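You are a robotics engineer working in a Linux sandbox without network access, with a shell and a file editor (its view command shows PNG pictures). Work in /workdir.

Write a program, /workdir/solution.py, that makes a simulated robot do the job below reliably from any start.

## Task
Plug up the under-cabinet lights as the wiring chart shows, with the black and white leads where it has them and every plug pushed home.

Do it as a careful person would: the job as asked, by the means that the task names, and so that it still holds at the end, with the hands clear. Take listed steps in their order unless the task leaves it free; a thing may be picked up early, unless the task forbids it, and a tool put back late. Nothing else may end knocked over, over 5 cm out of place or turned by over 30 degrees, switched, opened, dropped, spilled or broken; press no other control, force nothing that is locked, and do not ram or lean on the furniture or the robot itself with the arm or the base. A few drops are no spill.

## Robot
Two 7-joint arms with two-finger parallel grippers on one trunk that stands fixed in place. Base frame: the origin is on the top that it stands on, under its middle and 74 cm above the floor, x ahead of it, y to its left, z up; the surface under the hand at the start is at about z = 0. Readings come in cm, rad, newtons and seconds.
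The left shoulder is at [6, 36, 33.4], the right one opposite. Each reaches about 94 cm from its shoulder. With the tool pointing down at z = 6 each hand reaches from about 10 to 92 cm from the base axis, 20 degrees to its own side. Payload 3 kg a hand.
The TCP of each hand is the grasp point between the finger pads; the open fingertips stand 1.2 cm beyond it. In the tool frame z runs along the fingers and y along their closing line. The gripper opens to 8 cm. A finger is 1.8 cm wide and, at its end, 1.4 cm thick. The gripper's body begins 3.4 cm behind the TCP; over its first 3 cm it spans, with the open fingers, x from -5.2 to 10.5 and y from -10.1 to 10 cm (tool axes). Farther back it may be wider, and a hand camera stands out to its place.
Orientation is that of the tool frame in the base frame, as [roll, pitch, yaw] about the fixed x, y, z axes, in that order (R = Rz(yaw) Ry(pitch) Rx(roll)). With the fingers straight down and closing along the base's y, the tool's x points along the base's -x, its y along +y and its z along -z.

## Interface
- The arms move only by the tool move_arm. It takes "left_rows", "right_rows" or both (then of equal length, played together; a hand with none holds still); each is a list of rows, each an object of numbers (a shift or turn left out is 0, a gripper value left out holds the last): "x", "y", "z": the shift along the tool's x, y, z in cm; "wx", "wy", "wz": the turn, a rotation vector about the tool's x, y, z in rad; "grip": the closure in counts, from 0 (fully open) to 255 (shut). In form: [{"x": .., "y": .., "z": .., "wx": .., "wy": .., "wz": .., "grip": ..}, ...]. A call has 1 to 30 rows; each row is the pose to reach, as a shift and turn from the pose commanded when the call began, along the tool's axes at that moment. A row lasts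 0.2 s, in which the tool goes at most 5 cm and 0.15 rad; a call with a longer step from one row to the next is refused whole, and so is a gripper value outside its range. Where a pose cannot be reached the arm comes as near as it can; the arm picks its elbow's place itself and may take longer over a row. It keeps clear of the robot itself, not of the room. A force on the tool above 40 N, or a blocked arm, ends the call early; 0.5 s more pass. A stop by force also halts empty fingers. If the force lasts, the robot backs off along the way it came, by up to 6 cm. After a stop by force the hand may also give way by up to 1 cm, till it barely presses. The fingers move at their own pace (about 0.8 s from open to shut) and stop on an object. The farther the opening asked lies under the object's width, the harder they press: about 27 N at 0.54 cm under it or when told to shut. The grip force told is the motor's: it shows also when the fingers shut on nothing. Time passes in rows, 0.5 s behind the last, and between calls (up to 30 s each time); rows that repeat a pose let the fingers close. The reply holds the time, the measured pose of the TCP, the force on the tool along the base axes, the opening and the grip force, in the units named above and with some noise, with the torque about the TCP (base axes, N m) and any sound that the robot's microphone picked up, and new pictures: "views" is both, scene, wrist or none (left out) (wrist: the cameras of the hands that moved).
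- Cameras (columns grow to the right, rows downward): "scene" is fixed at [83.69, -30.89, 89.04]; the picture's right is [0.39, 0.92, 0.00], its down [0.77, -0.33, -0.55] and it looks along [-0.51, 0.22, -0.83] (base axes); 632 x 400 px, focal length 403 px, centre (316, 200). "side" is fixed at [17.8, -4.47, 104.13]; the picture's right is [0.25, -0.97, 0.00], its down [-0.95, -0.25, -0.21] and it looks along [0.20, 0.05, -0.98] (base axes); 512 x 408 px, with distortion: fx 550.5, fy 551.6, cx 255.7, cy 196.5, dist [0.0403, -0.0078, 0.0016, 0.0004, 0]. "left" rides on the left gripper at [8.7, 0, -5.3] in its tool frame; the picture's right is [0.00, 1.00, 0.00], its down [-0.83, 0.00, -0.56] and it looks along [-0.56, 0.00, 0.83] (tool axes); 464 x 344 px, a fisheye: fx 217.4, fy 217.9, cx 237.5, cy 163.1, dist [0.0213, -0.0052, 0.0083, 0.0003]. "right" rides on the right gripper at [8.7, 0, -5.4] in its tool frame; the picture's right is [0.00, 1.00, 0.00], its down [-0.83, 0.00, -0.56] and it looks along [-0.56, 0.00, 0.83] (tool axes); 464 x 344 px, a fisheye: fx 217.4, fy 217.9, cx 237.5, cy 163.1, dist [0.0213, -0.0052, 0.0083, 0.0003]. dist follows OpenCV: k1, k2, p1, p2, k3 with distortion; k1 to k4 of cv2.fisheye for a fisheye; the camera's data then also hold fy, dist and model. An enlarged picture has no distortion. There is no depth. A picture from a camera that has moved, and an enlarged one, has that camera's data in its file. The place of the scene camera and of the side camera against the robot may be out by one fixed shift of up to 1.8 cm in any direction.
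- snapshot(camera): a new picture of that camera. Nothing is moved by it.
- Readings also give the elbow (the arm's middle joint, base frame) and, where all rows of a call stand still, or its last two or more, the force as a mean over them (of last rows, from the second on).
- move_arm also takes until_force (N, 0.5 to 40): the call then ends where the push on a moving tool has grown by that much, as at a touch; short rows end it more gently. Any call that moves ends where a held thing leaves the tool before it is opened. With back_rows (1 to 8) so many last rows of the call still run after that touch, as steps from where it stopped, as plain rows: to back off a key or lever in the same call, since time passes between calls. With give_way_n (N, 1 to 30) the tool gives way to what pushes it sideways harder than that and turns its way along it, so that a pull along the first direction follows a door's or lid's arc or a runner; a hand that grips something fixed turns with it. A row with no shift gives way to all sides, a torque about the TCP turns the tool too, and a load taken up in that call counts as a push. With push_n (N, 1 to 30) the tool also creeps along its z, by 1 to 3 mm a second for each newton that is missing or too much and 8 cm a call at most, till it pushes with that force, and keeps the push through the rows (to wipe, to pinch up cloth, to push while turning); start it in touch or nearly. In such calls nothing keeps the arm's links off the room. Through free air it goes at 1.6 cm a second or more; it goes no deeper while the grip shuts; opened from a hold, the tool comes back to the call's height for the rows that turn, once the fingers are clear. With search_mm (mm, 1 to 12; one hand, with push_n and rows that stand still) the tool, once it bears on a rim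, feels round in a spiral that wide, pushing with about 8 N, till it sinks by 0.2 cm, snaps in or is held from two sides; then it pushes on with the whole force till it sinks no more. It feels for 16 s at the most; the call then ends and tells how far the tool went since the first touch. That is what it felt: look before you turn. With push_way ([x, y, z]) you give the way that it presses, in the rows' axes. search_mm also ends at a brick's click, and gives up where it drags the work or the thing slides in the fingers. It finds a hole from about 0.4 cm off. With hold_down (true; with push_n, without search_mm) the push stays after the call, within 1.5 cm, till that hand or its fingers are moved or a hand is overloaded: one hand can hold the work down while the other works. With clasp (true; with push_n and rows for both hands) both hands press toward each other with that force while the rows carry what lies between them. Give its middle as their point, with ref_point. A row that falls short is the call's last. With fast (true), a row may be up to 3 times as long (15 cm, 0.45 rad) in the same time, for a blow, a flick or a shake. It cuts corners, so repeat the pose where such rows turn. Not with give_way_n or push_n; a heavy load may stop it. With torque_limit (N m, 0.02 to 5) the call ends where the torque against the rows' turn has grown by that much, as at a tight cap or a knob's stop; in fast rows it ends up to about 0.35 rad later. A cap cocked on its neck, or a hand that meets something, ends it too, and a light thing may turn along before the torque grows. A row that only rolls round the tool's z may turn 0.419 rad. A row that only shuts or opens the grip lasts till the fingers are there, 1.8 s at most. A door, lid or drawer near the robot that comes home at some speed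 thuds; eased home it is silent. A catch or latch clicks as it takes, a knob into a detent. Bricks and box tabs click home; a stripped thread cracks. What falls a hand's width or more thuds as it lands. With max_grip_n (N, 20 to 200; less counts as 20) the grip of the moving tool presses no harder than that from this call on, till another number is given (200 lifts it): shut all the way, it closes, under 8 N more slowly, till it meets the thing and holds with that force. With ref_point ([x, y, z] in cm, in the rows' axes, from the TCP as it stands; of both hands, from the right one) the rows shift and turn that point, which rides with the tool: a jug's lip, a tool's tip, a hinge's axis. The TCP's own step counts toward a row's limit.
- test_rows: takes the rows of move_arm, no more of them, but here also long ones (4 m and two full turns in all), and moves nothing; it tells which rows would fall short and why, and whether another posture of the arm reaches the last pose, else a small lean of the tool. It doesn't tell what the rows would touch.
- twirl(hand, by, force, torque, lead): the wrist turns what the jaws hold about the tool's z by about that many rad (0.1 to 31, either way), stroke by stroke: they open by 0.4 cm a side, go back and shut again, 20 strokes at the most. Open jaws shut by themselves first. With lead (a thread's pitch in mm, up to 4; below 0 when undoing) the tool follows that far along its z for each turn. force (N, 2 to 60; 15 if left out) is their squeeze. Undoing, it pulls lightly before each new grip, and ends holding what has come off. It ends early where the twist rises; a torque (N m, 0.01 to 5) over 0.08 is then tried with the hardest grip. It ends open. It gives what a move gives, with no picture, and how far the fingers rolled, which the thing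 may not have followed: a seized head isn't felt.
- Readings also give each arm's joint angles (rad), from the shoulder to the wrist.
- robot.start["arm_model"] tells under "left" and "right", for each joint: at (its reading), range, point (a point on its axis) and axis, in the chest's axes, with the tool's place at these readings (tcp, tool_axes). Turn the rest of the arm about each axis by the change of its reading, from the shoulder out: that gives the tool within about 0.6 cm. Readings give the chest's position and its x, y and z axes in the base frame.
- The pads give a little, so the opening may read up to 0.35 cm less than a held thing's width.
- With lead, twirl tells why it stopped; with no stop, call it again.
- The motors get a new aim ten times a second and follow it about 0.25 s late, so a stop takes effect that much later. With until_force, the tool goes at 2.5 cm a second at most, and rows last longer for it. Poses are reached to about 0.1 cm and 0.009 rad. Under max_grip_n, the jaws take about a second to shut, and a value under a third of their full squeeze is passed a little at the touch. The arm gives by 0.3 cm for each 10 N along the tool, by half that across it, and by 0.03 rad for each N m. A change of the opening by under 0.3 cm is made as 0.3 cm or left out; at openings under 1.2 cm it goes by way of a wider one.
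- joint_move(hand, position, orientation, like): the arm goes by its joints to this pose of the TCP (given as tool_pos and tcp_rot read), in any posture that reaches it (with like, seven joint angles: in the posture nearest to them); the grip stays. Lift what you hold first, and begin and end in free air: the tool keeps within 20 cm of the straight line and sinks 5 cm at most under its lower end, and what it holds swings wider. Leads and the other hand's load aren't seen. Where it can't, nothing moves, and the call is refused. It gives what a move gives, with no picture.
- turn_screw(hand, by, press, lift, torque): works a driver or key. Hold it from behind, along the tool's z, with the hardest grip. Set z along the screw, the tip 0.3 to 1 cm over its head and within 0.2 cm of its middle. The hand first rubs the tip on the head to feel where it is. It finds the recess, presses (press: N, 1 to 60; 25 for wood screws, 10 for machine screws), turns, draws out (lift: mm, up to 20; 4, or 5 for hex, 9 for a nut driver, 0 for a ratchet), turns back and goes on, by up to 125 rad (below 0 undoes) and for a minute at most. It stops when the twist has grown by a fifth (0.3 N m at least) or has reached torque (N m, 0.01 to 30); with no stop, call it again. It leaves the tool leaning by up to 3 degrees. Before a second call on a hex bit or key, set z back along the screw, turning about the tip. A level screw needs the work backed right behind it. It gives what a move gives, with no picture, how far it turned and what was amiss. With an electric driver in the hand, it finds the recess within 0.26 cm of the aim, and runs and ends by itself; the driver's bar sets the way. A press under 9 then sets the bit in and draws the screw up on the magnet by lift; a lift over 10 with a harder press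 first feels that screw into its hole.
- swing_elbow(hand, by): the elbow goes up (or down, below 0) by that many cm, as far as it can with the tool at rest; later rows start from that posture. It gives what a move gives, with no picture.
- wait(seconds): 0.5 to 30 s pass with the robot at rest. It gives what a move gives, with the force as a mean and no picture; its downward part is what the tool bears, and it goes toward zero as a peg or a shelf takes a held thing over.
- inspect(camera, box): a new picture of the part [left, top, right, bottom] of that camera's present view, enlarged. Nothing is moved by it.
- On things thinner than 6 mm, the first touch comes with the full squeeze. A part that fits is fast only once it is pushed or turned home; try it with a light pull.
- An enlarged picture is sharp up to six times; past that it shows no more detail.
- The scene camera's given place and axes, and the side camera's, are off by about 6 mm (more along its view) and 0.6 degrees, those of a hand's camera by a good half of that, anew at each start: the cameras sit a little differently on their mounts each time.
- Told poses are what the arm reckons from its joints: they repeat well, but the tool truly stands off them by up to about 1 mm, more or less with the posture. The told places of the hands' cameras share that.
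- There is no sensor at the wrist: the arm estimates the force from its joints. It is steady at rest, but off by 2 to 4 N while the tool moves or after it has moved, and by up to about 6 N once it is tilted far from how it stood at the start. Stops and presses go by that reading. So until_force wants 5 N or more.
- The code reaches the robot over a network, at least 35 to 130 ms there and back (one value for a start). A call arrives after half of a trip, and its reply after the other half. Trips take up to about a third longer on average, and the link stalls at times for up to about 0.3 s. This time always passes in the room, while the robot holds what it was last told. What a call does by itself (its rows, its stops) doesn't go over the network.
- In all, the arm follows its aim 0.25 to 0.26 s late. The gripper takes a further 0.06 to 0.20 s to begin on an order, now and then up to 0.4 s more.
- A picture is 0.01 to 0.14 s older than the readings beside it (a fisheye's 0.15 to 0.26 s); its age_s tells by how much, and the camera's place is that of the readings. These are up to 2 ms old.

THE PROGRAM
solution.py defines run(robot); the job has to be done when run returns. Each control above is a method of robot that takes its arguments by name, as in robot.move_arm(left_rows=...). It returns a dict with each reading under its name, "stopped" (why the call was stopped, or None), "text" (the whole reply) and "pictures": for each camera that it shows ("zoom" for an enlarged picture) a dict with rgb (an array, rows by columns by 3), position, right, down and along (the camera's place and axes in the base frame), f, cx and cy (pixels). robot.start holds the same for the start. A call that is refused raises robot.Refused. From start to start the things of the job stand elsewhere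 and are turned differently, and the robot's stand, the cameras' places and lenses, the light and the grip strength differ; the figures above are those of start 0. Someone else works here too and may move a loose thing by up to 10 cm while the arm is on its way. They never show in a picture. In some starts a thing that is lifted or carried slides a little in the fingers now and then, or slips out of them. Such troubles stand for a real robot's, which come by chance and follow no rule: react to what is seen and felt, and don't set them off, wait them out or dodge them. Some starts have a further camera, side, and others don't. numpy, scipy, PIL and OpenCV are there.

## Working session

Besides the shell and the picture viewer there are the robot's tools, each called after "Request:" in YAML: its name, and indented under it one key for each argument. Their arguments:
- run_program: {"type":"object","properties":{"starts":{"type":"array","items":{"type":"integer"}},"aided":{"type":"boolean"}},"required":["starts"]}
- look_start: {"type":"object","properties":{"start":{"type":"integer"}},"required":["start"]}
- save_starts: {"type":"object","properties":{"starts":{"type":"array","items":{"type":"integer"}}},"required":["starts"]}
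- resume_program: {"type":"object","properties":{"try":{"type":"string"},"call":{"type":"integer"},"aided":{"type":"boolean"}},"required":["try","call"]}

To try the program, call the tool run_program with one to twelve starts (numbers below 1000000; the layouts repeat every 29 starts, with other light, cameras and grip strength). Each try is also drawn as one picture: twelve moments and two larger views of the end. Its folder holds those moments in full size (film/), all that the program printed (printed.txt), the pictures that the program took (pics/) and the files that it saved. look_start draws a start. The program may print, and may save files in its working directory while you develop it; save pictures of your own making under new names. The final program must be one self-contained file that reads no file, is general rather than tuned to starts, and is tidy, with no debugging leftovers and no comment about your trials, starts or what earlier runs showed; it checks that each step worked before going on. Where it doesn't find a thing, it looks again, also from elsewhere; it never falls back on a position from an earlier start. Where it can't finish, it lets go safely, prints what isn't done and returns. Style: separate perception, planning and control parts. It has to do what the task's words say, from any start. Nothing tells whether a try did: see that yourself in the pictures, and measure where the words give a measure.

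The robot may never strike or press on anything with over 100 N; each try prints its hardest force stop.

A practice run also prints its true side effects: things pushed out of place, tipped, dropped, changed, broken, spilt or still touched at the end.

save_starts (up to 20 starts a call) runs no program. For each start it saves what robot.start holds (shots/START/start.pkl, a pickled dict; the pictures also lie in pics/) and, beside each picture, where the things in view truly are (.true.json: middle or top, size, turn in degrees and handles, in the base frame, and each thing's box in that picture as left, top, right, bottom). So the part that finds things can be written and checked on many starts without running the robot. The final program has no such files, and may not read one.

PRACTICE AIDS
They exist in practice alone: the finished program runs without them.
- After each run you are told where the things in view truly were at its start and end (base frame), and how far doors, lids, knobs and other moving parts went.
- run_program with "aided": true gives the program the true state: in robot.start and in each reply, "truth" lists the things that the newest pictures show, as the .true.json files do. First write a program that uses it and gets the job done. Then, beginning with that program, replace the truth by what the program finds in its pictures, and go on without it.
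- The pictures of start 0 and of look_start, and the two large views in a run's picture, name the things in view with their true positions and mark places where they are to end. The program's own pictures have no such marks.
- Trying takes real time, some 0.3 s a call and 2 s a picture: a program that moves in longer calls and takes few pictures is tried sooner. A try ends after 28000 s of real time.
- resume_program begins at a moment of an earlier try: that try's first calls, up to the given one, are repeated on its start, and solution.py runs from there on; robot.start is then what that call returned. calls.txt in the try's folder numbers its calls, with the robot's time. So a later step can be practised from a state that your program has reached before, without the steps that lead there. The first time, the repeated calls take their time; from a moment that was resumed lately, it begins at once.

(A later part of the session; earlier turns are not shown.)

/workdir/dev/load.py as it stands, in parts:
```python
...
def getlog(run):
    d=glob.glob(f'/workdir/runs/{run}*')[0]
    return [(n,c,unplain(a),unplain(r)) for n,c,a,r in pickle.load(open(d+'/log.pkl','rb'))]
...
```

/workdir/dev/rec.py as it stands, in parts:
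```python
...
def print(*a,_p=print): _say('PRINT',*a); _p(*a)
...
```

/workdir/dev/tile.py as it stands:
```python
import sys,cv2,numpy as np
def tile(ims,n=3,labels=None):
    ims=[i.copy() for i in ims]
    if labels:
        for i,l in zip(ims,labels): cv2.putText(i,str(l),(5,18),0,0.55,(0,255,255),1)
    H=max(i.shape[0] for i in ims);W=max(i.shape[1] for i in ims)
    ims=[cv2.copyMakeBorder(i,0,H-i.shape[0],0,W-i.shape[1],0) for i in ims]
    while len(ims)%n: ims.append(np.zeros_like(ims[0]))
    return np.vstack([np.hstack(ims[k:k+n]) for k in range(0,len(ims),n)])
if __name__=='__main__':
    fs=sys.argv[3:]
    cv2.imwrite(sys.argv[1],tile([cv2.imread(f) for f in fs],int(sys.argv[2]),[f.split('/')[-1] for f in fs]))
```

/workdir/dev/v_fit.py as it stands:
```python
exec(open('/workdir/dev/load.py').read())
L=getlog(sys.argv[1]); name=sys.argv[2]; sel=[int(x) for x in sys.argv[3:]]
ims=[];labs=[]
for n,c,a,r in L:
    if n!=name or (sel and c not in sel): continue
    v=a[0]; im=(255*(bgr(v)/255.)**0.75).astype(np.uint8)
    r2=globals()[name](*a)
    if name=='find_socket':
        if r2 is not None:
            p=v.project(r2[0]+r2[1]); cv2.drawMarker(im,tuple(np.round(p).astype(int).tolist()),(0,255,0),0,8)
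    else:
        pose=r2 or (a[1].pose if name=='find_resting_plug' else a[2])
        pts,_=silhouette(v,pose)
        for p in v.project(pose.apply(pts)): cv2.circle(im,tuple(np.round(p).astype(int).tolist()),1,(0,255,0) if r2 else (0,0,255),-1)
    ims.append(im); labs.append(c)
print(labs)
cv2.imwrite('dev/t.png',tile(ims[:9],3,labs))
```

Request:
run_program:
  starts: [7,9]

```text
start 7: the program ran to its end; ended at 651 s after 341 calls; force stops 0; side effects: none; picture: runs/014_start7/film.png
truly, at the start (base frame, cm): black lead middle [31.5, 44.6, 0.3]; black plug middle [42.4, 48.7, 0.7], turned -87.0 degrees; black plug middle [42.8, 41.7, 0.7], turned -87.0 degrees; black lead middle [30.1, 23.2, 0.3]; black plug middle [38.6, 31.1, 0.7], turned -65.0 degrees; black plug middle [41.6, 24.7, 0.7], turned -65.0 degrees; white lead middle [27.9, 12.3, 0.4]; white plug middle [38.2, 17.6, 0.7], turned -80.0 degrees; white plug middle [39.5, 10.7, 0.7], turned -80.0 degrees; white lead middle [26.4, 4.1, 0.3]; white plug middle [38.0, 4.8, 0.7], turned -104.0 degrees; white plug middle [36.3, -2.0, 0.7], turned -104.0 degrees; white lead middle [23.2, -12.9, 0.3]; white plug middle [34.1, -8.7, 0.7], turned -87.0 degrees; white plug middle [34.5, -15.7, 0.7], turned -87.0 degrees; white lead middle [27.2, -21.8, 0.3]
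truly, at the end (base frame, cm): black lead middle [36.2, 42.0, 1.7]; black plug middle [47.1, 46.5, 3.5], turned -90.0 degrees; black plug middle [47.1, 38.0, 3.5], turned -90.0 degrees; black lead middle [36.6, 24.9, 1.6]; black plug middle [47.0, 33.0, 3.5], turned -90.0 degrees; black plug middle [47.1, 16.7, 3.5], turned -91.0 degrees; white lead middle [36.4, 18.0, 1.7]; white plug middle [47.1, 25.0, 3.5], turned -90.0 degrees; white plug middle [47.1, 11.9, 3.5], turned -90.0 degrees; white lead middle [36.4, 0.7, 1.6]; white plug middle [47.1, 7.1, 3.5], turned -90.0 degrees; white plug middle [47.1, -6.0, 3.5], turned -90.0 degrees; white lead middle [36.7, -6.2, 1.8]; white plug middle [47.1, 2.3, 3.5], turned -90.0 degrees; white plug middle [47.1, -14.5, 3.5], turned -90.0 degrees; white lead middle [36.2, -27.0, 1.7]
Every plug is home.

start 9: the program ran to its end; ended at 678 s after 354 calls; force stops 2, the hardest at 40 N; side effects: none; picture: runs/014_start9/film.png
truly, at the start (base frame, cm): black lead middle [24.5, 43.2, 0.3]; black plug middle [34.8, 48.5, 0.7], turned -80.0 degrees; black plug middle [36.0, 41.6, 0.7], turned -80.0 degrees; black lead middle [31.7, 29.9, 0.3]; black plug middle [43.3, 29.6, 0.7], turned -109.0 degrees; black plug middle [41.0, 23.0, 0.7], turned -109.0 degrees; white lead middle [27.8, 10.8, 0.3]; white plug middle [37.9, 16.6, 0.7], turned -78.0 degrees; white plug middle [39.4, 9.7, 0.7], turned -78.0 degrees; white lead middle [31.1, -0.4, 0.3]; white plug middle [41.7, 4.4, 0.7], turned -83.0 degrees; white plug middle [42.5, -2.6, 0.7], turned -83.0 degrees; white lead middle [25.2, -11.5, 0.3]; white plug middle [36.8, -10.1, 0.7], turned -101.0 degrees; white plug middle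 [35.5, -17.0, 0.7], turned -101.0 degrees; white lead middle [28.6, -34.4, 0.3]
truly, at the end (base frame, cm): black lead middle [36.2, 42.0, 1.7]; black plug middle [47.1, 46.5, 3.5], turned -90.0 degrees; black plug middle [47.1, 38.0, 3.5], turned -90.0 degrees; black lead middle [36.6, 24.9, 1.7]; black plug middle [47.0, 33.0, 3.5], turned -90.0 degrees; black plug middle [47.1, 16.7, 3.5], turned -90.0 degrees; white lead middle [36.4, 18.7, 1.7]; white plug middle [47.1, 25.0, 3.5], turned -90.0 degrees; white plug middle [47.1, 11.9, 3.5], turned -90.0 degrees; white lead middle [36.4, 0.5, 1.6]; white plug middle [47.1, 7.1, 3.5], turned -90.0 degrees; white plug middle [47.1, -6.0, 3.5], turned -90.0 degrees; white lead middle [36.7, -5.9, 1.8]; white plug middle [47.1, 2.3, 3.5], turned -90.0 degrees; white plug middle [47.1, -14.5, 3.5], turned -90.0 degrees; white lead middle [36.5, -24.7, 1.7]
The plug for PUCK 3 needs another try: the plug isn't where it lay
Every plug is home.
```

```bash
cd /workdir; cp solution.py dev/sol_014.py; cat runs/014_start7/log.txt | cut -c1-200 | grep -v '^leads' | head -60; echo; grep -v '^leads\|^mouth\|held_plug \[' runs/014_start9/log.txt | cut -c1-200 | tail -52
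```

```text
chart b0-1 b2-4 w3-5 w6-8 w7-9 w10-11
== call 26 step DIMMER IN black left [42.8 42.3] yaw 5 clash 0.0 pitch 0.0 cost 0.15
29 resting_plug [ 0.05 -0.57 -0.11] [-0.7  2.8 -1.8]
35 held_plug [ 0.05  0.   -0.01] [-0.1 -2.9  0. ]
mouth [48.42 37.98  3.47] [-0.07 -0.06 -0.03]
37 held_plug [-0.    0.    0.01] [ 0.1 -0.   0. ]
mouth [48.41 37.99  3.48] [-0.08 -0.05 -0.02]
  call 40 left stopped: it sank and bears again, or is held from two sides; the commanded pose heard: snap [47.07, 38.03, 4.36] F [-2.5, -2.3, -1.8] gap 1.21 [0.6, 0.0, -0.02]
== call 47 step DIMMER OUT black left [38.8 31. ] yaw 25 clash 0.0 pitch 0.0 cost 0.2
49 resting_plug [-0.    0.11 -0.13] [-0.2  2.6  0.2]
55 held_plug [ 0.01  0.01 -0.01] [-0.  -2.4  0.2]
mouth [48.56 33.07  3.54] [0.08 0.03 0.04]
57 held_plug [ 0.  0. -0.] [ 0.1 -0.  -0. ]
mouth [48.27 33.03  3.59] [-0.21 -0.02  0.09]
  call 60 left stopped: it sank and bears again, or is held from two sides; the commanded pose heard: snap [47.02, 33.01, 4.38] F [-1.4, -0.2, -0.8] gap 1.21 [0.88, -0.01, -0.12]
== call 67 step SPLITTER A white left [39.7 10.7] yaw 10 clash 0.0 pitch 0.0 cost 0.21
69 resting_plug [-0.2   0.04  0.03] [-0.   1.2 -0.1]
75 held_plug [-0.03 -0.    0.01] [ 0.1 -0.7  0.1]
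mouth [48.39 11.88  3.49] [-0.03 -0.07 -0.01]
77 held_plug [-0.03 -0.01  0.03] [-0.   1.  -0.1]
mouth [48.39 11.88  3.49] [-0.04 -0.07 -0.01]
  call 80 left stopped: it sank and bears again, or is held from two sides; the commanded pose heard: snap [46.82, 11.91, 4.22] F [-1.7, 0.9, -1.6] gap 1.21 [0.58, 0.0, 0.06]
== call 87 step PUCK 3 white right [ 38.1 -26.5] yaw -5 clash 0.0 pitch 0.0 cost 0.22
90 resting_plug [-0.25  0.32  0.04] [0.4 1.  0.2]
roll -0.08
96 held_plug [-0.01  0.   -0.03] [-0.   0.9  0.1]
mouth [ 48.28 -30.91   3.49] [-0.03  0.04 -0.01]
98 held_plug NONE
mouth [ 48.26 -30.92   3.51] [-0.05  0.03  0.01]
  call 101 right stopped: it sank and bears again, or is held from two sides; the commanded pose heard: snap [46.92, -30.88, 4.33] F [-3.6, -1.1, -0.9] gap 1.21 [0.71, -0.01, 0.05]
== call 108 step LIGHT BAR LINK white right [ 38.6 -19.1] yaw 15 clash 0.0 pitch 0.0 cost -0.48
110 resting_plug [-0.01 -0.09  0.06] [-0.1  0.5  2.6]
116 held_plug NONE
mouth [ 48.3  -22.4    3.49] [-0.03  0.05 -0.01]
118 held_plug NONE
mouth [ 48.3  -22.41   3.49] [-0.03  0.05 -0.01]
  call 121 right stopped: it sank and bears again, or is held from two sides; the commanded pose heard: snap [46.84, -22.45, 4.35] F [-4.0, -1.1, 0.8] gap 1.21 [0.8, 0.0, 0.13]
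== call 128 step SPLITTER B white left [37.9  5.1] yaw -15 clash 0.0 pitch 0.0 cost 0.25
131 resting_plug [ 0.2  -0.29  0.01] [0.3 0.5 0.7]
137 held_plug [-0.06 -0.01 -0.06] [-0.   0.2 -0. ]
mouth [48.38  7.07  3.49] [-0.03 -0.08 -0.01]
139 held_plug [-0.02  0.    0.02] [-0.   0.7 -0.1]
mouth [48.38  7.07  3.49] [-0.03 -0.07 -0.01]
  call 142 left stopped: it sank and bears again, or is held from two sides; the commanded pose heard: snap [46.98, 7.12, 4.29] F [-0.6, 0.5, -0.1] gap 1.21 [0.73, 0.05, 0.02]
== call 149 step PUCK 2 white right [36.6 -2.1] yaw -20 clash 0.0 pitch 0.0 cost -0.41
152 resting_plug [-0.3   0.04  0.05] [0.5 0.5 0.3]
158 held_plug [ 0.01 -0.   -0.06] [ 0.2  0.6 -0.1]
mouth [48.31 -5.89  3.47] [-0.07  0.06 -0.03]
160 held_plug [-0.    0.01  0.  ] [0.1 0.6 0.1]
mouth [48.33 -5.92  3.47] [-0.05  0.03 -0.03]
  call 163 right stopped: it sank and bears again, or is held from two sides; the commanded pose heard: snap [46.84, -5.93, 4.35] F [-1.9, -1.9, -0.4] gap 1.21 [0.6, -0.02, 0.06]
== call 170 step LIGHT BAR IN white right [ 34.4 -15.5] yaw 5 clash 0.0 pitch 0.0 cost 0.29
172 resting_plug [ 0.05 -0.15  0.03] [ 0.   0.8 -1.5]
178 held_plug [ 0.01  0.   -0.01] [0.1 0.9 0.1]
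mouth [ 48.29 -14.4    3.48] [-0.06  0.06 -0.02]
180 held_plug NONE
mouth [ 48.32 -14.42   3.48] [-0.03  0.03 -0.02]
  call 183 right stopped: it sank and bears again, or is held from two sides; the commanded pose heard: snap [46.82, -14.44, 4.38] F [-4.4, -0.4, 0.4] gap 1.21 [0.65, -0.03, 0.08]
== call 190 step SPLITTER C white right [34.2 -8.3] yaw 15 clash 0.0 pitch 0.0 cost -0.3
192 resting_plug [-0.05 -0.16  0.06] [-0.   0.8  1.8]

== call 110 step DIMMER IN black left [35.7 41.6] yaw 10 clash 0.0 pitch 0.0 cost 0.26
113 resting_plug [ 0.39 -0.04 -0.11] [ 0.   3.2 -0.5]
  call 124 left stopped: it sank and bears again, or is held from two sides; the commanded pose heard: snap [47.03, 38.1, 4.31] F [-2.4, 1.4, -0.4] gap 1.23 [0.54, 0.0, -0.02]
== call 131 step SUPPLY OUT black left [35.2 48.6] yaw 35 clash 0.0 pitch 0.0 cost -0.43
133 resting_plug [-0.05  0.17 -0.08] [ 0.3  3.  -4.7]
roll 0.08
  call 144 left stopped: it sank and bears again, or is held from two sides; the commanded pose heard: snap [46.96, 46.54, 4.29] F [-1.0, -1.3, -0.7] gap 1.23 [0.63, -0.01, -0.04]
== call 151 step SPLITTER C white right [ 37.  -10.1] yaw -10 clash 0.0 pitch 0.0 cost 0.38
154 resting_plug [-0.31 -0.03  0.03] [ 0.2  0.8 -0.5]
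  call 165 right stopped: it sank and bears again, or is held from two sides; the commanded pose heard: snap [46.78, 2.27, 4.31] F [-0.8, 1.1, -1.4] gap 1.23 [0.77, -0.05, 0.11]
== call 172 step LIGHT BAR IN white right [ 35.7 -16.7] yaw -50 clash 0.0 pitch 0.0 cost -0.43
174 resting_plug [-0.02 -0.02  0.04] [-0.   0.9  1.4]
  call 185 right stopped: it sank and bears again, or is held from two sides; the commanded pose heard: snap [46.85, -14.51, 4.34] F [-1.0, -0.1, -2.7] gap 1.23 [0.78, -0.01, 0.12]
== call 192 step SPLITTER IN black left [40.8 23.1] yaw -20 clash 0.0 pitch 0.0 cost 0.5
195 resting_plug [ 0.42  0.01 -0.14] [-0.1  3.1  0.8]
  call 206 left stopped: it sank and bears again, or is held from two sides; the commanded pose heard: snap [47.13, 16.77, 4.33] F [-2.4, -1.0, 0.6] gap 1.23 [0.78, 0.03, -0.05]
== call 213 step PUCK 1 white left [38.2 16.6] yaw 15 clash 0.0 pitch 0.0 cost 0.88 DRAG 2.0 0.0 [-4.84 -1.25]
215 resting_plug [-0.26  0.07  0.03] [ 0.   1.3 -2.8]
  call 217 left stopped: the force on the tool passed its limit at 40 N (the readings are from  heard: None [33.81, 15.54, 1.32] F [0.3, -0.4, 0.1] gap 1.62
== call 228 step PUCK 1 white left [33.8 14.1] yaw 0 clash 0.0 pitch 0.0 cost 0.37
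230 resting_plug [-0.27 -0.01  0.03] [ 0.2  1.1 -2.4]
  call 241 left stopped: it sank and bears again, or is held from two sides; the commanded pose heard: snap [46.87, 25.13, 4.31] F [-4.1, 1.1, 0.0] gap 1.23 [0.74, -0.01, 0.09]
== call 248 step SPLITTER A white left [39.8  9.9] yaw -25 clash 0.0 pitch 0.0 cost -0.25
250 resting_plug [-0.17  0.06  0.02] [0.5 0.5 0.3]
  call 261 left stopped: it sank and bears again, or is held from two sides; the commanded pose heard: snap [46.99, 11.98, 4.5] F [-1.6, -1.1, 1.0] gap 1.23 [0.64, 0.0, 0.02]
== call 268 step PUCK 3 white right [ 40.9 -33.3] yaw 0 clash 0.0 pitch 0.0 cost 1.1 DRAG 4.0 0.0 [-1.95  4.6 ]
271 resting_plug [-0.25  0.29  0.02] [-0.7 -0.   3. ]
  call 273 right stopped: the force on the tool changed by as much as was asked; the commanded p heard: None [35.01, -32.22, 1.24] F [-0.9, -0.2, 0.7] gap 1.62
== call 284 step PUCK 3 white right [ 38.7 -30.2] yaw -20 clash 0.0 pitch 0.0 cost -0.51
286 resting_plug NONE
PRINT The plug for PUCK 3 needs another try: the plug isn't where it lay
== call 292 step PUCK 3 white right [ 38.8 -30.3] yaw -20 clash 0.0 pitch 0.0 cost 0.83 DRAG 2.0 0.0 [-4.69  1.74]
294 resting_plug [-0.11  0.07  0.  ] [-0.1  0.8  2.6]
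  call 296 right stopped: the force on the tool passed its limit at 40 N (the readings are from  heard: None [35.25, -28.86, 1.22] F [0.2, 1.2, 0.7] gap 1.62
== call 307 step PUCK 3 white right [ 34.8 -28.5] yaw -25 clash 0.0 pitch 0.0 cost 0.07
309 resting_plug [ 0.05 -0.03  0.02] [-0.2  1.4  1.9]
roll -0.08
315 held_plug NONE
  call 320 right stopped: it sank and bears again, or is held from two sides; the commanded pose heard: snap [46.76, -30.93, 4.24] F [-2.0, 0.0, -0.7] gap 1.23 [0.69, 0.01, 0.07]
327 resting_plug [ 0.14 -0.13  0.01] [ 2.   0.1 -0.1]
329 resting_plug [ 0.16 -0.15 -0.08] [-0.1  0.1  0.4]
331 resting_plug [ 0.12 -0.14 -0.1 ] [-0.1  0.7  0.6]
333 resting_plug [-0.   -0.11  0.07] [0.  1.5 0. ]
335 resting_plug [ 0.19 -0.14 -0.08] [0.3 0.5 0.2]
337 resting_plug [-0.07 -0.12  0.06] [-0.3  2.   0.3]
339 resting_plug [-0.09 -0.05  0.03] [0.2 2.2 0.3]
341 resting_plug [ 0.1  -0.03  0.04] [0.1 2.5 0.4]
345 resting_plug [ 0.04 -0.04  0.06] [0.1 1.8 0.1]
347 resting_plug [ 0.06 -0.    0.06] [-0.5  2.3  0.5]
349 resting_plug [ 0.11 -0.02  0.07] [-1.2  1.9  0.6]
351 resting_plug [0.1  0.05 0.06] [-2.   3.9  0.8]
PRINT Every plug is home.
```

View /workdir/runs/014_start9/film.png

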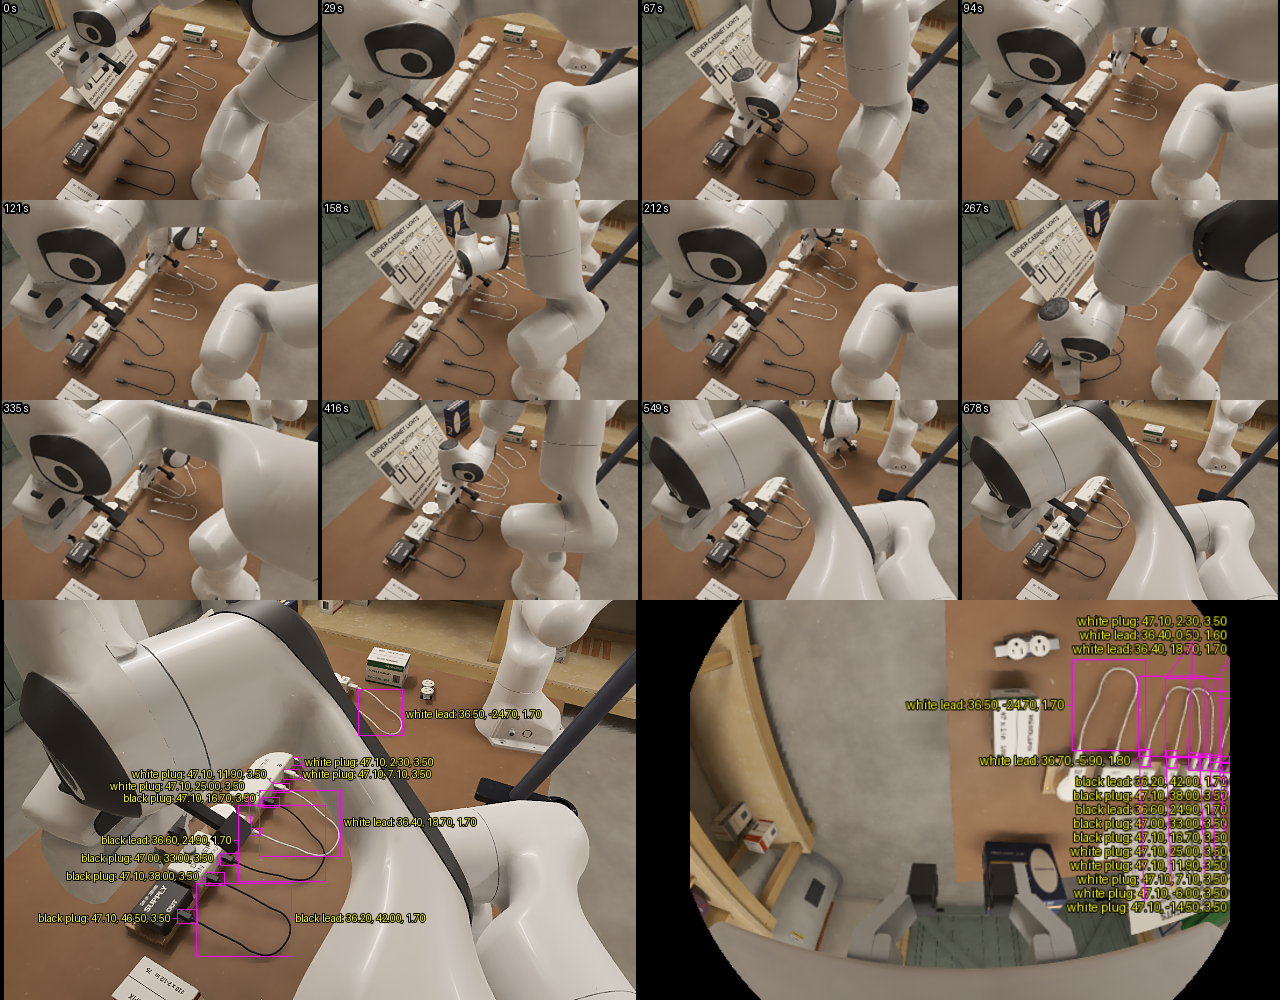

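```bash
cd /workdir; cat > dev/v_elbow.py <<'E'
exec(open('/workdir/dev/load.py').read())
for run in sys.argv[1:]:
  L=getlog(run)
  for side in ('left','right'):
    C=[(c,r) for n,c,a,r in L if n=='call' and side+'_rows' in a]
    J=np.array([r[side+'_joint angles'] for c,r in C]); E=np.array([r[side+'_elbow'] for c,r in C])
    print(run,side,'jmin',J.min(0),'jmax',J.max(0),'elbow zmin',E[:,2].min(),'y',E[:,1].min(),E[:,1].max())
    if len(sys.argv)==2:
      for (c,r),j,e in zip(C,J,E):
        if r[side+'_tool_pos'][2]>30: print('  ',c,np.array(r[side+'_tool_pos']).round(0),j,e.round(0))
E
python3 dev/v_elbow.py 014_start9 | head -40; python3 dev/v_fit.py 014_start7 find_held_plug 57 98 116 118 180 | tail -1; cp dev/t.png dev/t1.png;  python3 dev/v_fit.py 014_start9 find_resting_plug 286 294 327 351 | tail -1; cp dev/t.png dev/t2.png; python3 dev/v_fit.py 014_start7 find_socket 55 | tail -1; python3 -c "
import cv2,numpy as np
a,b,c=[cv2.imread('dev/'+n) for n in ('t1.png','t2.png','t.png')]
a[464:928,928:]=c[:464,:464]
cv2.imwrite('dev/t.png',np.vstack([a[:928],b[:464]]))"
```

```text
014_start9 left jmin [-0.17 -1.46 -1.67  1.64 -1.52 -0.06 -0.75] jmax [2.49 0.52 0.33 3.02 1.13 1.95 1.5 ] elbow zmin 37.91 y 16.88 68.1
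   1 [50. 31. 38.] [ 0.06 -0.36  0.05  2.32  0.02  1.17  0.1 ] [ 3. 36. 66.]
   3 [36. 52. 38.] [-0.16 -0.72 -0.27  2.58 -0.19  1.26 -0.31] [-9. 36. 62.]
   8 [36. 52. 38.] [-0.16 -0.72 -0.28  2.58 -0.19  1.27 -0.32] [-9. 36. 62.]
   16 [36. 52. 38.] [-0.17 -0.72 -0.27  2.58 -0.18  1.27 -0.32] [-9. 36. 62.]
   44 [34.  0. 53.] [ 0.46 -0.09  0.26  1.64  0.37  1.95  0.79] [10. 32. 66.]
   48 [36. 52. 38.] [ 0.09 -0.78 -0.48  2.57 -0.33  1.31 -0.18] [-11.  41.  61.]
   86 [34.  0. 53.] [ 0.48 -0.09  0.24  1.64  0.37  1.95  0.79] [10. 32. 66.]
   90 [36. 52. 38.] [ 0.1  -0.79 -0.49  2.57 -0.35  1.32 -0.16] [-11.  42.  61.]
   128 [34.  0. 53.] [ 0.86 -0.09 -0.11  1.65  0.34  1.94  0.82] [10. 33. 66.]
   148 [34.  0. 53.] [ 0.86 -0.09 -0.11  1.65  0.34  1.93  0.81] [10. 32. 66.]
   152 [36. 52. 38.] [ 0.46 -0.98 -0.72  2.54 -0.58  1.47  0.08] [-12.  51.  56.]
   210 [34.  0. 53.] [ 1.65 -0.14 -0.83  1.66  0.27  1.91  0.89] [12. 34. 66.]
   225 [34. -0. 53.] [ 1.87 -0.18 -1.01  1.65  0.24  1.9   0.93] [13. 35. 65.]
   245 [34.  0. 53.] [ 1.64 -0.14 -0.81  1.66  0.27  1.9   0.89] [12. 35. 65.]
   265 [34.  0. 53.] [ 1.8  -0.17 -0.96  1.66  0.24  1.9   0.92] [13. 35. 65.]
   269 [36. 52. 38.] [ 0.96 -1.46 -0.87  2.48 -0.92  1.89  0.45] [-6. 65. 42.]
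   343 [36. 52. 38.] [ 0.95 -1.44 -0.87  2.48 -0.91  1.87  0.43] [-7. 65. 43.]
   352 [36. 52. 38.] [ 0.95 -1.44 -0.87  2.48 -0.92  1.87  0.44] [-7. 65. 43.]
014_start9 right jmin [-0.04 -1.02 -1.19  1.63 -0.68 -0.06 -0.7 ] jmax [1.68 0.57 0.6  3.03 1.51 1.95 1.49] elbow zmin 54.9 y -53.09 -15.99
   2 [57. -6. 38.] [ 0.45  0.1   0.09  1.81 -0.01  1.23  0.54] [ 16. -30.  64.]
   4 [ 36. -52.  38.] [ 0.03 -0.76 -0.42  2.57 -0.3   1.3  -0.21] [-10. -40.  62.]
   12 [ 36. -52.  38.] [ 0.04 -0.76 -0.44  2.57 -0.31  1.31 -0.2 ] [-10. -40.  61.]
   20 [39. -0. 41.] [ 0.27 -0.49  0.6   2.39 -0.14  0.84  0.94] [ -4. -34.  65.]
   23 [34. -0. 53.] [ 0.33 -0.09  0.38  1.64  0.37  1.95  0.77] [ 10. -31.  66.]
   27 [ 36. -52.  38.] [-0.04 -0.76 -0.38  2.58 -0.26  1.3  -0.24] [-10. -38.  62.]
   65 [34. -0. 53.] [ 0.43 -0.08  0.29  1.64  0.36  1.94  0.79] [ 10. -32.  65.]
   69 [ 36. -52.  38.] [ 0.04 -0.77 -0.44  2.58 -0.31  1.29 -0.2 ] [-10. -40.  61.]
   107 [34. -0. 53.] [ 0.97 -0.08 -0.22  1.65  0.33  1.93  0.82] [ 10. -33.  66.]
   111 [ 36. -52.  38.] [ 0.54 -1.02 -0.77  2.53 -0.63  1.5   0.12] [-12. -53.  55.]
   169 [34.  0. 53.] [ 1.11 -0.07 -0.35  1.63  0.33  1.94  0.83] [ 11. -32.  65.]
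   189 [34. -0. 53.] [ 0.79 -0.08 -0.05  1.65  0.34  1.93  0.8 ] [ 10. -32.  66.]
   193 [ 36. -52.  38.] [ 0.41 -0.95 -0.69  2.55 -0.55  1.44  0.04] [-12. -50.  57.]
   281 [34. -0. 53.] [ 1.65 -0.12 -0.85  1.65  0.28  1.91  0.87] [ 12. -34.  65.]
   289 [35. -0. 53.] [ 1.64 -0.11 -0.84  1.64  0.29  1.92  0.86] [ 12. -34.  65.]
   304 [34.  0. 53.] [ 1.68 -0.12 -0.87  1.64  0.28  1.92  0.87] [ 12. -34.  65.]
   325 [ 36. -52.  38.] [ 0.46 -0.98 -0.72  2.55 -0.58  1.46  0.07] [-12. -51.  56.]
   354 [ 36. -52.  38.] [ 0.38 -0.92 -0.68  2.55 -0.53  1.41  0.02] [-12. -49.  58.]
[57, 98, 116, 118, 180]
[286, 294, 327, 351]
[55]
```

View /workdir/dev/t.png

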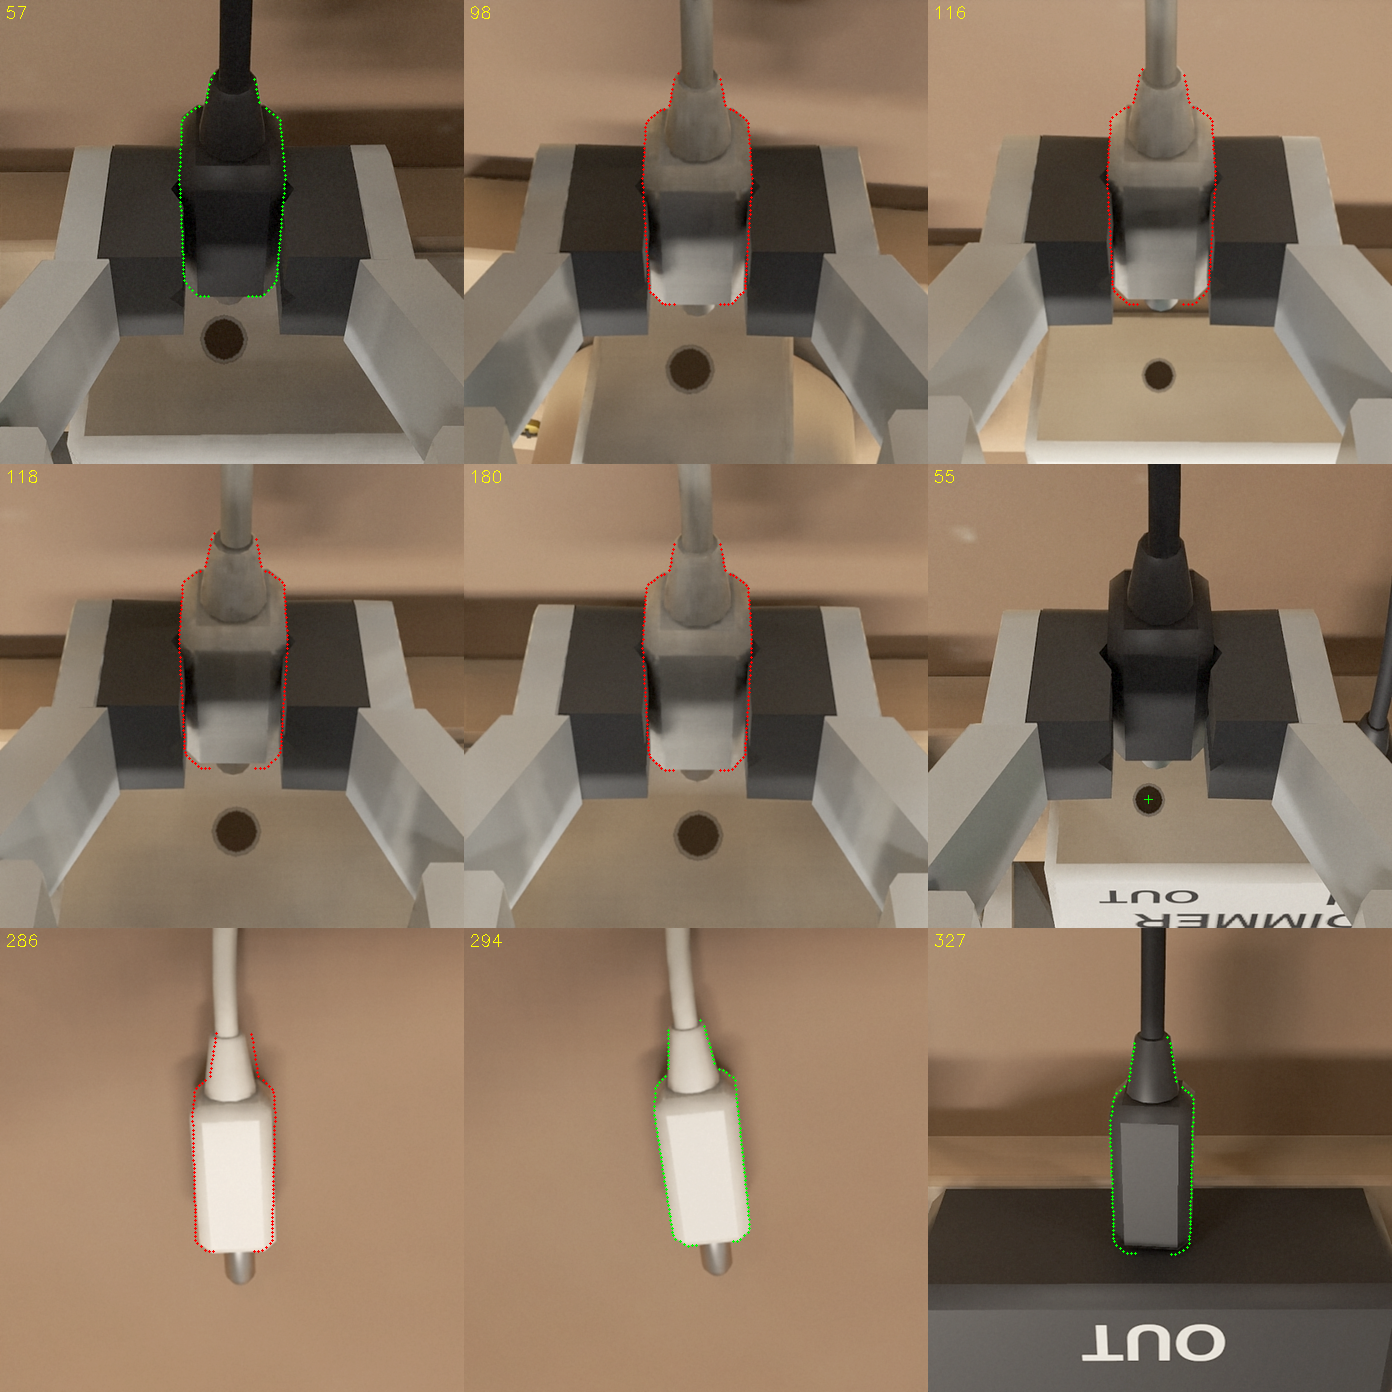

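```bash
cd /workdir && ls . src dev runs && wc -l src/* && cat src/p1_base.py src/p2_view.py
```

```text
.:
dev
pics
runs
shots
solution.py
src
start0

dev:
build.sh
finger.pkl
fingerfit.py
lib0.py
load.py
m0.png
m1.png
m2.png
mont.py
rec.py
s0.png
s1.png
s2.png
sol_014.py
t.png
t1.png
t2.png
t_chart.py
t_chart0.py
t_chart1.py
t_dim.py
t_h.py
t_held.py
t_leads.py
t_map.py
t_mount.py
t_plan.py
t_rail.py
tile.py
tri0.py
v_chart.py
v_elbow.py
v_fit.py
v_map.py
v_plan.py
v_seq.py

runs:
003_start0
004_start0
005_start0
006_start0
007_start0
008_start0
009_start0
010_start0
010_start1
011_start10
011_start11
011_start12
011_start13
011_start2
011_start3
011_start4
011_start5
011_start6
011_start7
011_start8
011_start9
013_start7
014_start7
014_start9
x012_start5

src:
p1_base.py
p2_view.py
p3_rail.py
p4_table.py
p5_close.py
p6_chart.py
p7_plan.py
p8_hand.py
p9_job.py
  141 src/p1_base.py
  152 src/p2_view.py
   83 src/p3_rail.py
  225 src/p4_table.py
  117 src/p5_close.py
   65 src/p6_chart.py
  329 src/p7_plan.py
  112 src/p8_hand.py
  251 src/p9_job.py
 1475 total
"""Plug up the under-cabinet lights as the wiring chart shows.

Lengths are in cm, angles in rad, forces in N; places are in the base frame unless a name says
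otherwise. The file has three parts: perception (pictures to facts), planning (facts to the
next step) and control (steps to calls of the robot).
"""
import itertools
from dataclasses import dataclass, field

import cv2
import numpy as np
from scipy import ndimage
from scipy.optimize import linear_sum_assignment
from scipy.spatial import cKDTree
from scipy.spatial.transform import Rotation

# ======================================================================================
# The hardware
# ======================================================================================

# The sockets from the supply's end of the rail on, and how far along the rail they sit.
SOCKETS = ("SUPPLY OUT", "DIMMER IN", "DIMMER OUT", "PUCK 1", "SPLITTER IN", "SPLITTER A",
           "SPLITTER B", "SPLITTER C", "PUCK 2", "LIGHT BAR IN", "LIGHT BAR LINK", "PUCK 3")
SOCKET_ALONG = np.array([0.0, 8.5, 13.5, 21.5, 29.8, 34.6, 39.4, 44.2, 52.5, 61.0, 69.0, 77.5])
SOCKET_Z = 3.5
SOCKET_RADIUS = 0.3
BOARD_TOP = 1.5
DEVICE_TOP = 5.25
KNOB_TOP = 6.4

# The chart draws the sockets in the same order. In units in which its row of pucks has this length,
# the wires lie between these corners, counted from the first puck. It leans at one of these angles.
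PUCK_ROW = 21.0
CHART_WIRES = np.array([[-9.0, 5.2], [22.0, 14.0]])
CHART_LEANS = np.radians([62.0, 70.0, 54.0, 78.0, 46.0])

# A plug: half the length and half the width of its body, its pin and its strain relief.
PLUG_HALF = 1.4
PLUG_SIDE = 0.65
PLUG_CHAMFER = 0.2
PIN_LENGTH = 1.0
PIN_RADIUS = 0.25
RELIEF_LENGTH = 1.0
RELIEF_RADII = (0.42, 0.27)
CORD_RADIUS = 0.18
CORD_LENGTH = 37.5
STUB_LENGTH = 8.0
WORST_LEAD = 45.0

# The gripper, in its tool frame.
FINGER_TIP = 1.2
FINGER_HALF_WIDTH = 0.9
FINGER_THICKNESS = 1.4
FULL_GAP = 8.0
HELD_GAP = 1.25
HELD_CORD_GAP = 0.32

# The arm: where its wrist lies from the TCP, and how near to the shoulder and how far from it.
WRIST_BACK = 21.0
WRIST_ASIDE = 8.8
WRIST_RANGE = (21.5, 66.0)

# Heights taken for narrow and for broad things that lie about, and heights to move at.
LOW_THING = 3.0
TALL_THING = 8.0
DRAG_HEIGHT = 0.5
CARRY_HEIGHT = 7.0
TRAVEL_HEIGHT = 11.0

# Places for the hand's camera, each tried when the one before didn't show what was looked for.
FINGER_VIEWPOINTS = ((24.0, 22.0, 30.0), (20.0, 16.0, 34.0), (28.0, 30.0, 34.0))
RAIL_VIEWPOINTS = ((22.0, 22.0, 30.0), (14.0, 22.0, 36.0), (30.0, 22.0, 34.0))
CHART_VIEWPOINTS = ((28.0, 0.0, 42.0), (30.0, 15.0, 48.0), (30.0, -15.0, 48.0), (18.0, 0.0, 52.0))
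TABLE_VIEWPOINTS = ((29.0, 0.0, 62.0), (25.0, 10.0, 62.0), (32.0, -10.0, 62.0))
MOST_STEPS = 45

UP = np.array([0.0, 0.0, 1.0])
TOOL_DOWN = np.diag([-1.0, 1.0, -1.0])


def rotation(vector):
    return Rotation.from_rotvec(vector).as_matrix()


def heading(yaw):
    return np.array([np.cos(yaw), np.sin(yaw), 0.0])


def bearing(way):
    return np.arctan2(way[1], way[0])


def wrap(angle):
    return (angle + np.pi) % (2 * np.pi) - np.pi


def unit(vectors):
    return vectors / np.maximum(np.linalg.norm(vectors, axis=-1, keepdims=True), 1e-9)


def turned(yaw, pitch=0.0):
    """Axes whose x points to this yaw and dips by this pitch."""
    return rotation([0.0, 0.0, yaw]) @ rotation([0.0, pitch, 0.0])


@dataclass
class Pose:
    position: np.ndarray
    axes: np.ndarray

    @property
    def yaw(self):
        return bearing(self.axes[:, 0])

    def apply(self, points):
        return np.asarray(points) @ self.axes.T + self.position

    def local(self, points):
        return (np.asarray(points) - self.position) @ self.axes

    def then(self, inner):
        return Pose(self.apply(inner.position), self.axes @ inner.axes)

    def inverse(self):
        return Pose(-self.position @ self.axes, self.axes.T)

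    def shifted(self, shift):
        return Pose(self.position + shift, self.axes)

    def at_height(self, height):
        return self.shifted((height - self.position[2]) * UP)

    def stepped(self, change):
        """This pose after a shift and a turn, six numbers in its own axes."""
        return self.then(Pose(np.asarray(change[:3], float), rotation(change[3:])))

    def step_to(self, other):
        way = self.inverse().then(other)
        return np.r_[way.position, Rotation.from_matrix(way.axes).as_rotvec()]


# ======================================================================================
# Perception: pictures and edges
# ======================================================================================

@dataclass
class View:
    """An enlarged (pinhole) picture and the pose of the camera that took it."""
    rgb: np.ndarray
    camera: Pose
    focal: float
    centre: np.ndarray

    def project(self, points):
        seen = self.camera.local(points)
        return self.focal * seen[..., :2] / np.maximum(seen[..., 2:], 1e-3) + self.centre

    def rays(self, pixels):
        flat = (np.asarray(pixels, float) - self.centre) / self.focal
        return np.concatenate([flat, np.ones_like(flat[..., :1])], -1) @ self.camera.axes.T

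    def on_plane(self, pixels, point, normal=UP):
        rays = self.rays(pixels)
        depth = (point - self.camera.position) @ normal / (rays @ normal)
        return self.camera.position + rays * depth[..., None]

    def margin(self, pixels):
        """How far pixels lie inside the picture."""
        size = np.array(self.rgb.shape[1::-1]) - 1
        return np.minimum(pixels, size - pixels).min(-1)

    def placed(self, camera):
        return View(self.rgb, camera, self.focal, self.centre)


def flatten(views, low, high, cell, height):
    """Pictures from one place as one that looks straight down: a map of the plane at a height.

    Columns run along x and rows along y, from `low` to `high`; what no picture shows is black.
    """
    eye = views[0].camera.position
    flat = View(None, Pose(eye, np.diag([1.0, 1.0, -1.0])), (eye[2] - height) / cell,
                (eye[:2] - low) / cell)
    size = np.round((np.asarray(high) - low) / cell).astype(int)
    places = flat.on_plane(np.stack(np.meshgrid(*map(np.arange, size)), -1), height * UP)
    total, weight = np.zeros(places.shape, np.float32), np.zeros(places.shape[:2], np.float32)
    for view in views:
        pixels = view.project(places).astype(np.float32)
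        share = np.clip(view.margin(pixels), 0, 30).astype(np.float32)
        total += share[..., None] * cv2.remap(view.rgb.astype(np.float32), pixels, None,
                                              cv2.INTER_CUBIC, borderMode=cv2.BORDER_REPLICATE)
        weight += share
    flat.rgb = np.clip(total / np.maximum(weight, 1e-6)[..., None], 0, 255)
    return flat


def sample(image, pixels, outside=None):
    """An image's values between its pixels, which are given as (column, row)."""
    mode = "nearest" if outside is None else "constant"
    return ndimage.map_coordinates(image, [pixels[..., 1], pixels[..., 0]], order=1, mode=mode,
                                   cval=outside or 0.0)


def blur(image, sigma):
    return cv2.GaussianBlur(image.astype(np.float32), (0, 0), sigma)


def disc(diameter):
    size = 2 * int(diameter / 2) + 1
    return cv2.getStructuringElement(cv2.MORPH_ELLIPSE, (size, size))


def peaks(image, apart, least):
    """The (column, row) of the image's local maxima over `least`, the highest first."""
    rows, columns = np.nonzero((image == cv2.dilate(image, disc(2 * apart))) & (image > least))
    return np.stack([columns, rows], -1)[np.argsort(-image[rows, columns])]


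def neighbours(image, radius):
    """Copies of an image that show, at each pixel, the values on a ring round it."""
    return [np.roll(image, np.round(radius * heading(angle)[:2]).astype(int), (0, 1))
            for angle in np.linspace(0, 2 * np.pi, 12, endpoint=False)]


def log_grey(rgb, sigma=1.0):
    return np.log(blur(rgb.mean(-1), sigma) + 8.0)


def edge_points(view, starts, ends, inside, count):
    """Pixels along straight edges, and their normals, which point away from `inside`."""
    first, last, inner = view.project(starts), view.project(ends), view.project(inside)
    normals = unit((last - first)[:, ::-1] * [1.0, -1.0])
    normals *= np.sign(np.sum(normals * (first - inner), -1, keepdims=True))
    share = (np.arange(count) + 0.5)[None, :, None] / count
    pixels = first[:, None] + share * (last - first)[:, None]
    return pixels.reshape(-1, 2), np.repeat(normals, count, 0)


def rise_across(images, pixels, normals):
    """The steepest rise that any of these images has along the normals."""
    return np.max([sample(image, pixels + normals) - sample(image, pixels - normals) for image in images], 0) / 2


def best_start(images, outline, starts, reach, cap):
    """Of these parameters, those whose outline, shifted in the picture, lies best on edges where
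    an image rises outward; and that shift."""
    steps = np.arange(-reach, reach + 1, 2.0)
    shifts = np.stack(np.meshgrid(steps, steps), -1).reshape(-1, 1, 2)
    images, scores = [blur(image, 1.2) for image in images], []
    for start in starts:
        pixels, normals = outline(start)
        scores.append(np.clip(rise_across(images, pixels + shifts, normals), -cap, cap).sum(1) / max(len(pixels), 15))
    start, shift = np.unravel_index(np.argmax(scores), np.shape(scores))
    return starts[start], shifts[shift, 0]


def find_edges(images, pixels, normals, reach):
    """For each pixel, the offset along its normal at which an image rises most, and that rise."""
    offsets = np.arange(-reach, reach + 0.25, 0.5)
    probes = pixels[:, None] + offsets[None, :, None] * normals[:, None]
    sideways = 1.5 * normals[:, None, ::-1] * [1.0, -1.0]
    rises = sum(rise_across(images, probes + k * sideways, normals[:, None]) for k in (-1, 0, 1)) / 3
    peak = (rises * (1 - 0.5 * (offsets / reach) ** 2)).argmax(1)
    found = (peak > 0) & (peak < len(offsets) - 1)
    near = np.exp(-0.5 * ((offsets - offsets[peak][:, None]) / 2.0) ** 2) * np.maximum(rises, 0) ** 2
    offset = near @ offsets / np.maximum(near.sum(1), 1e-12)
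    return offset, np.where(found, rises[np.arange(len(peak)), peak], 0.0)


def fit_outline(images, outline, guess, spread, reaches, min_rise, start=None):
    """Fit the parameters of outline(parameters) -> (pixels, normals) to the edges of images.

    `spread` is how far each parameter may be expected to lie from the guess, `start` is what
    best_start gave. Returns the parameters and, for each point, whether it lies on an edge.
    """
    guess, spread = np.asarray(guess, float), np.asarray(spread, float)
    parameters, shift = start or (guess, np.zeros(2))
    for reach in reaches:
        pixels, normals = outline(parameters)
        offsets, rises = find_edges(images, pixels + shift, normals, reach)
        moved = [outline(parameters + 1e-4 * step)[0] for step in np.diag(spread)]
        slopes = np.stack([np.sum((there - pixels) * normals, -1) / 1e-4 for there in moved], -1)
        wanted, strength = offsets + normals @ shift, np.clip(rises / min_rise - 0.5, 0, 1)
        misses = offsets
        for _ in range(4):
            weights = strength / (1 + (misses / (0.3 * reach)) ** 2) ** 2 / 4
            change = np.linalg.solve(slopes.T @ (weights[:, None] * slopes) + np.eye(len(guess)),
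                                     slopes.T @ (weights * wanted) - (parameters - guess) / spread)
            misses = wanted - slopes @ change
        parameters, shift = parameters + change * spread, np.zeros(2)
    return parameters, (rises > min_rise) & (np.abs(misses) < 0.5 * reaches[-1])
```

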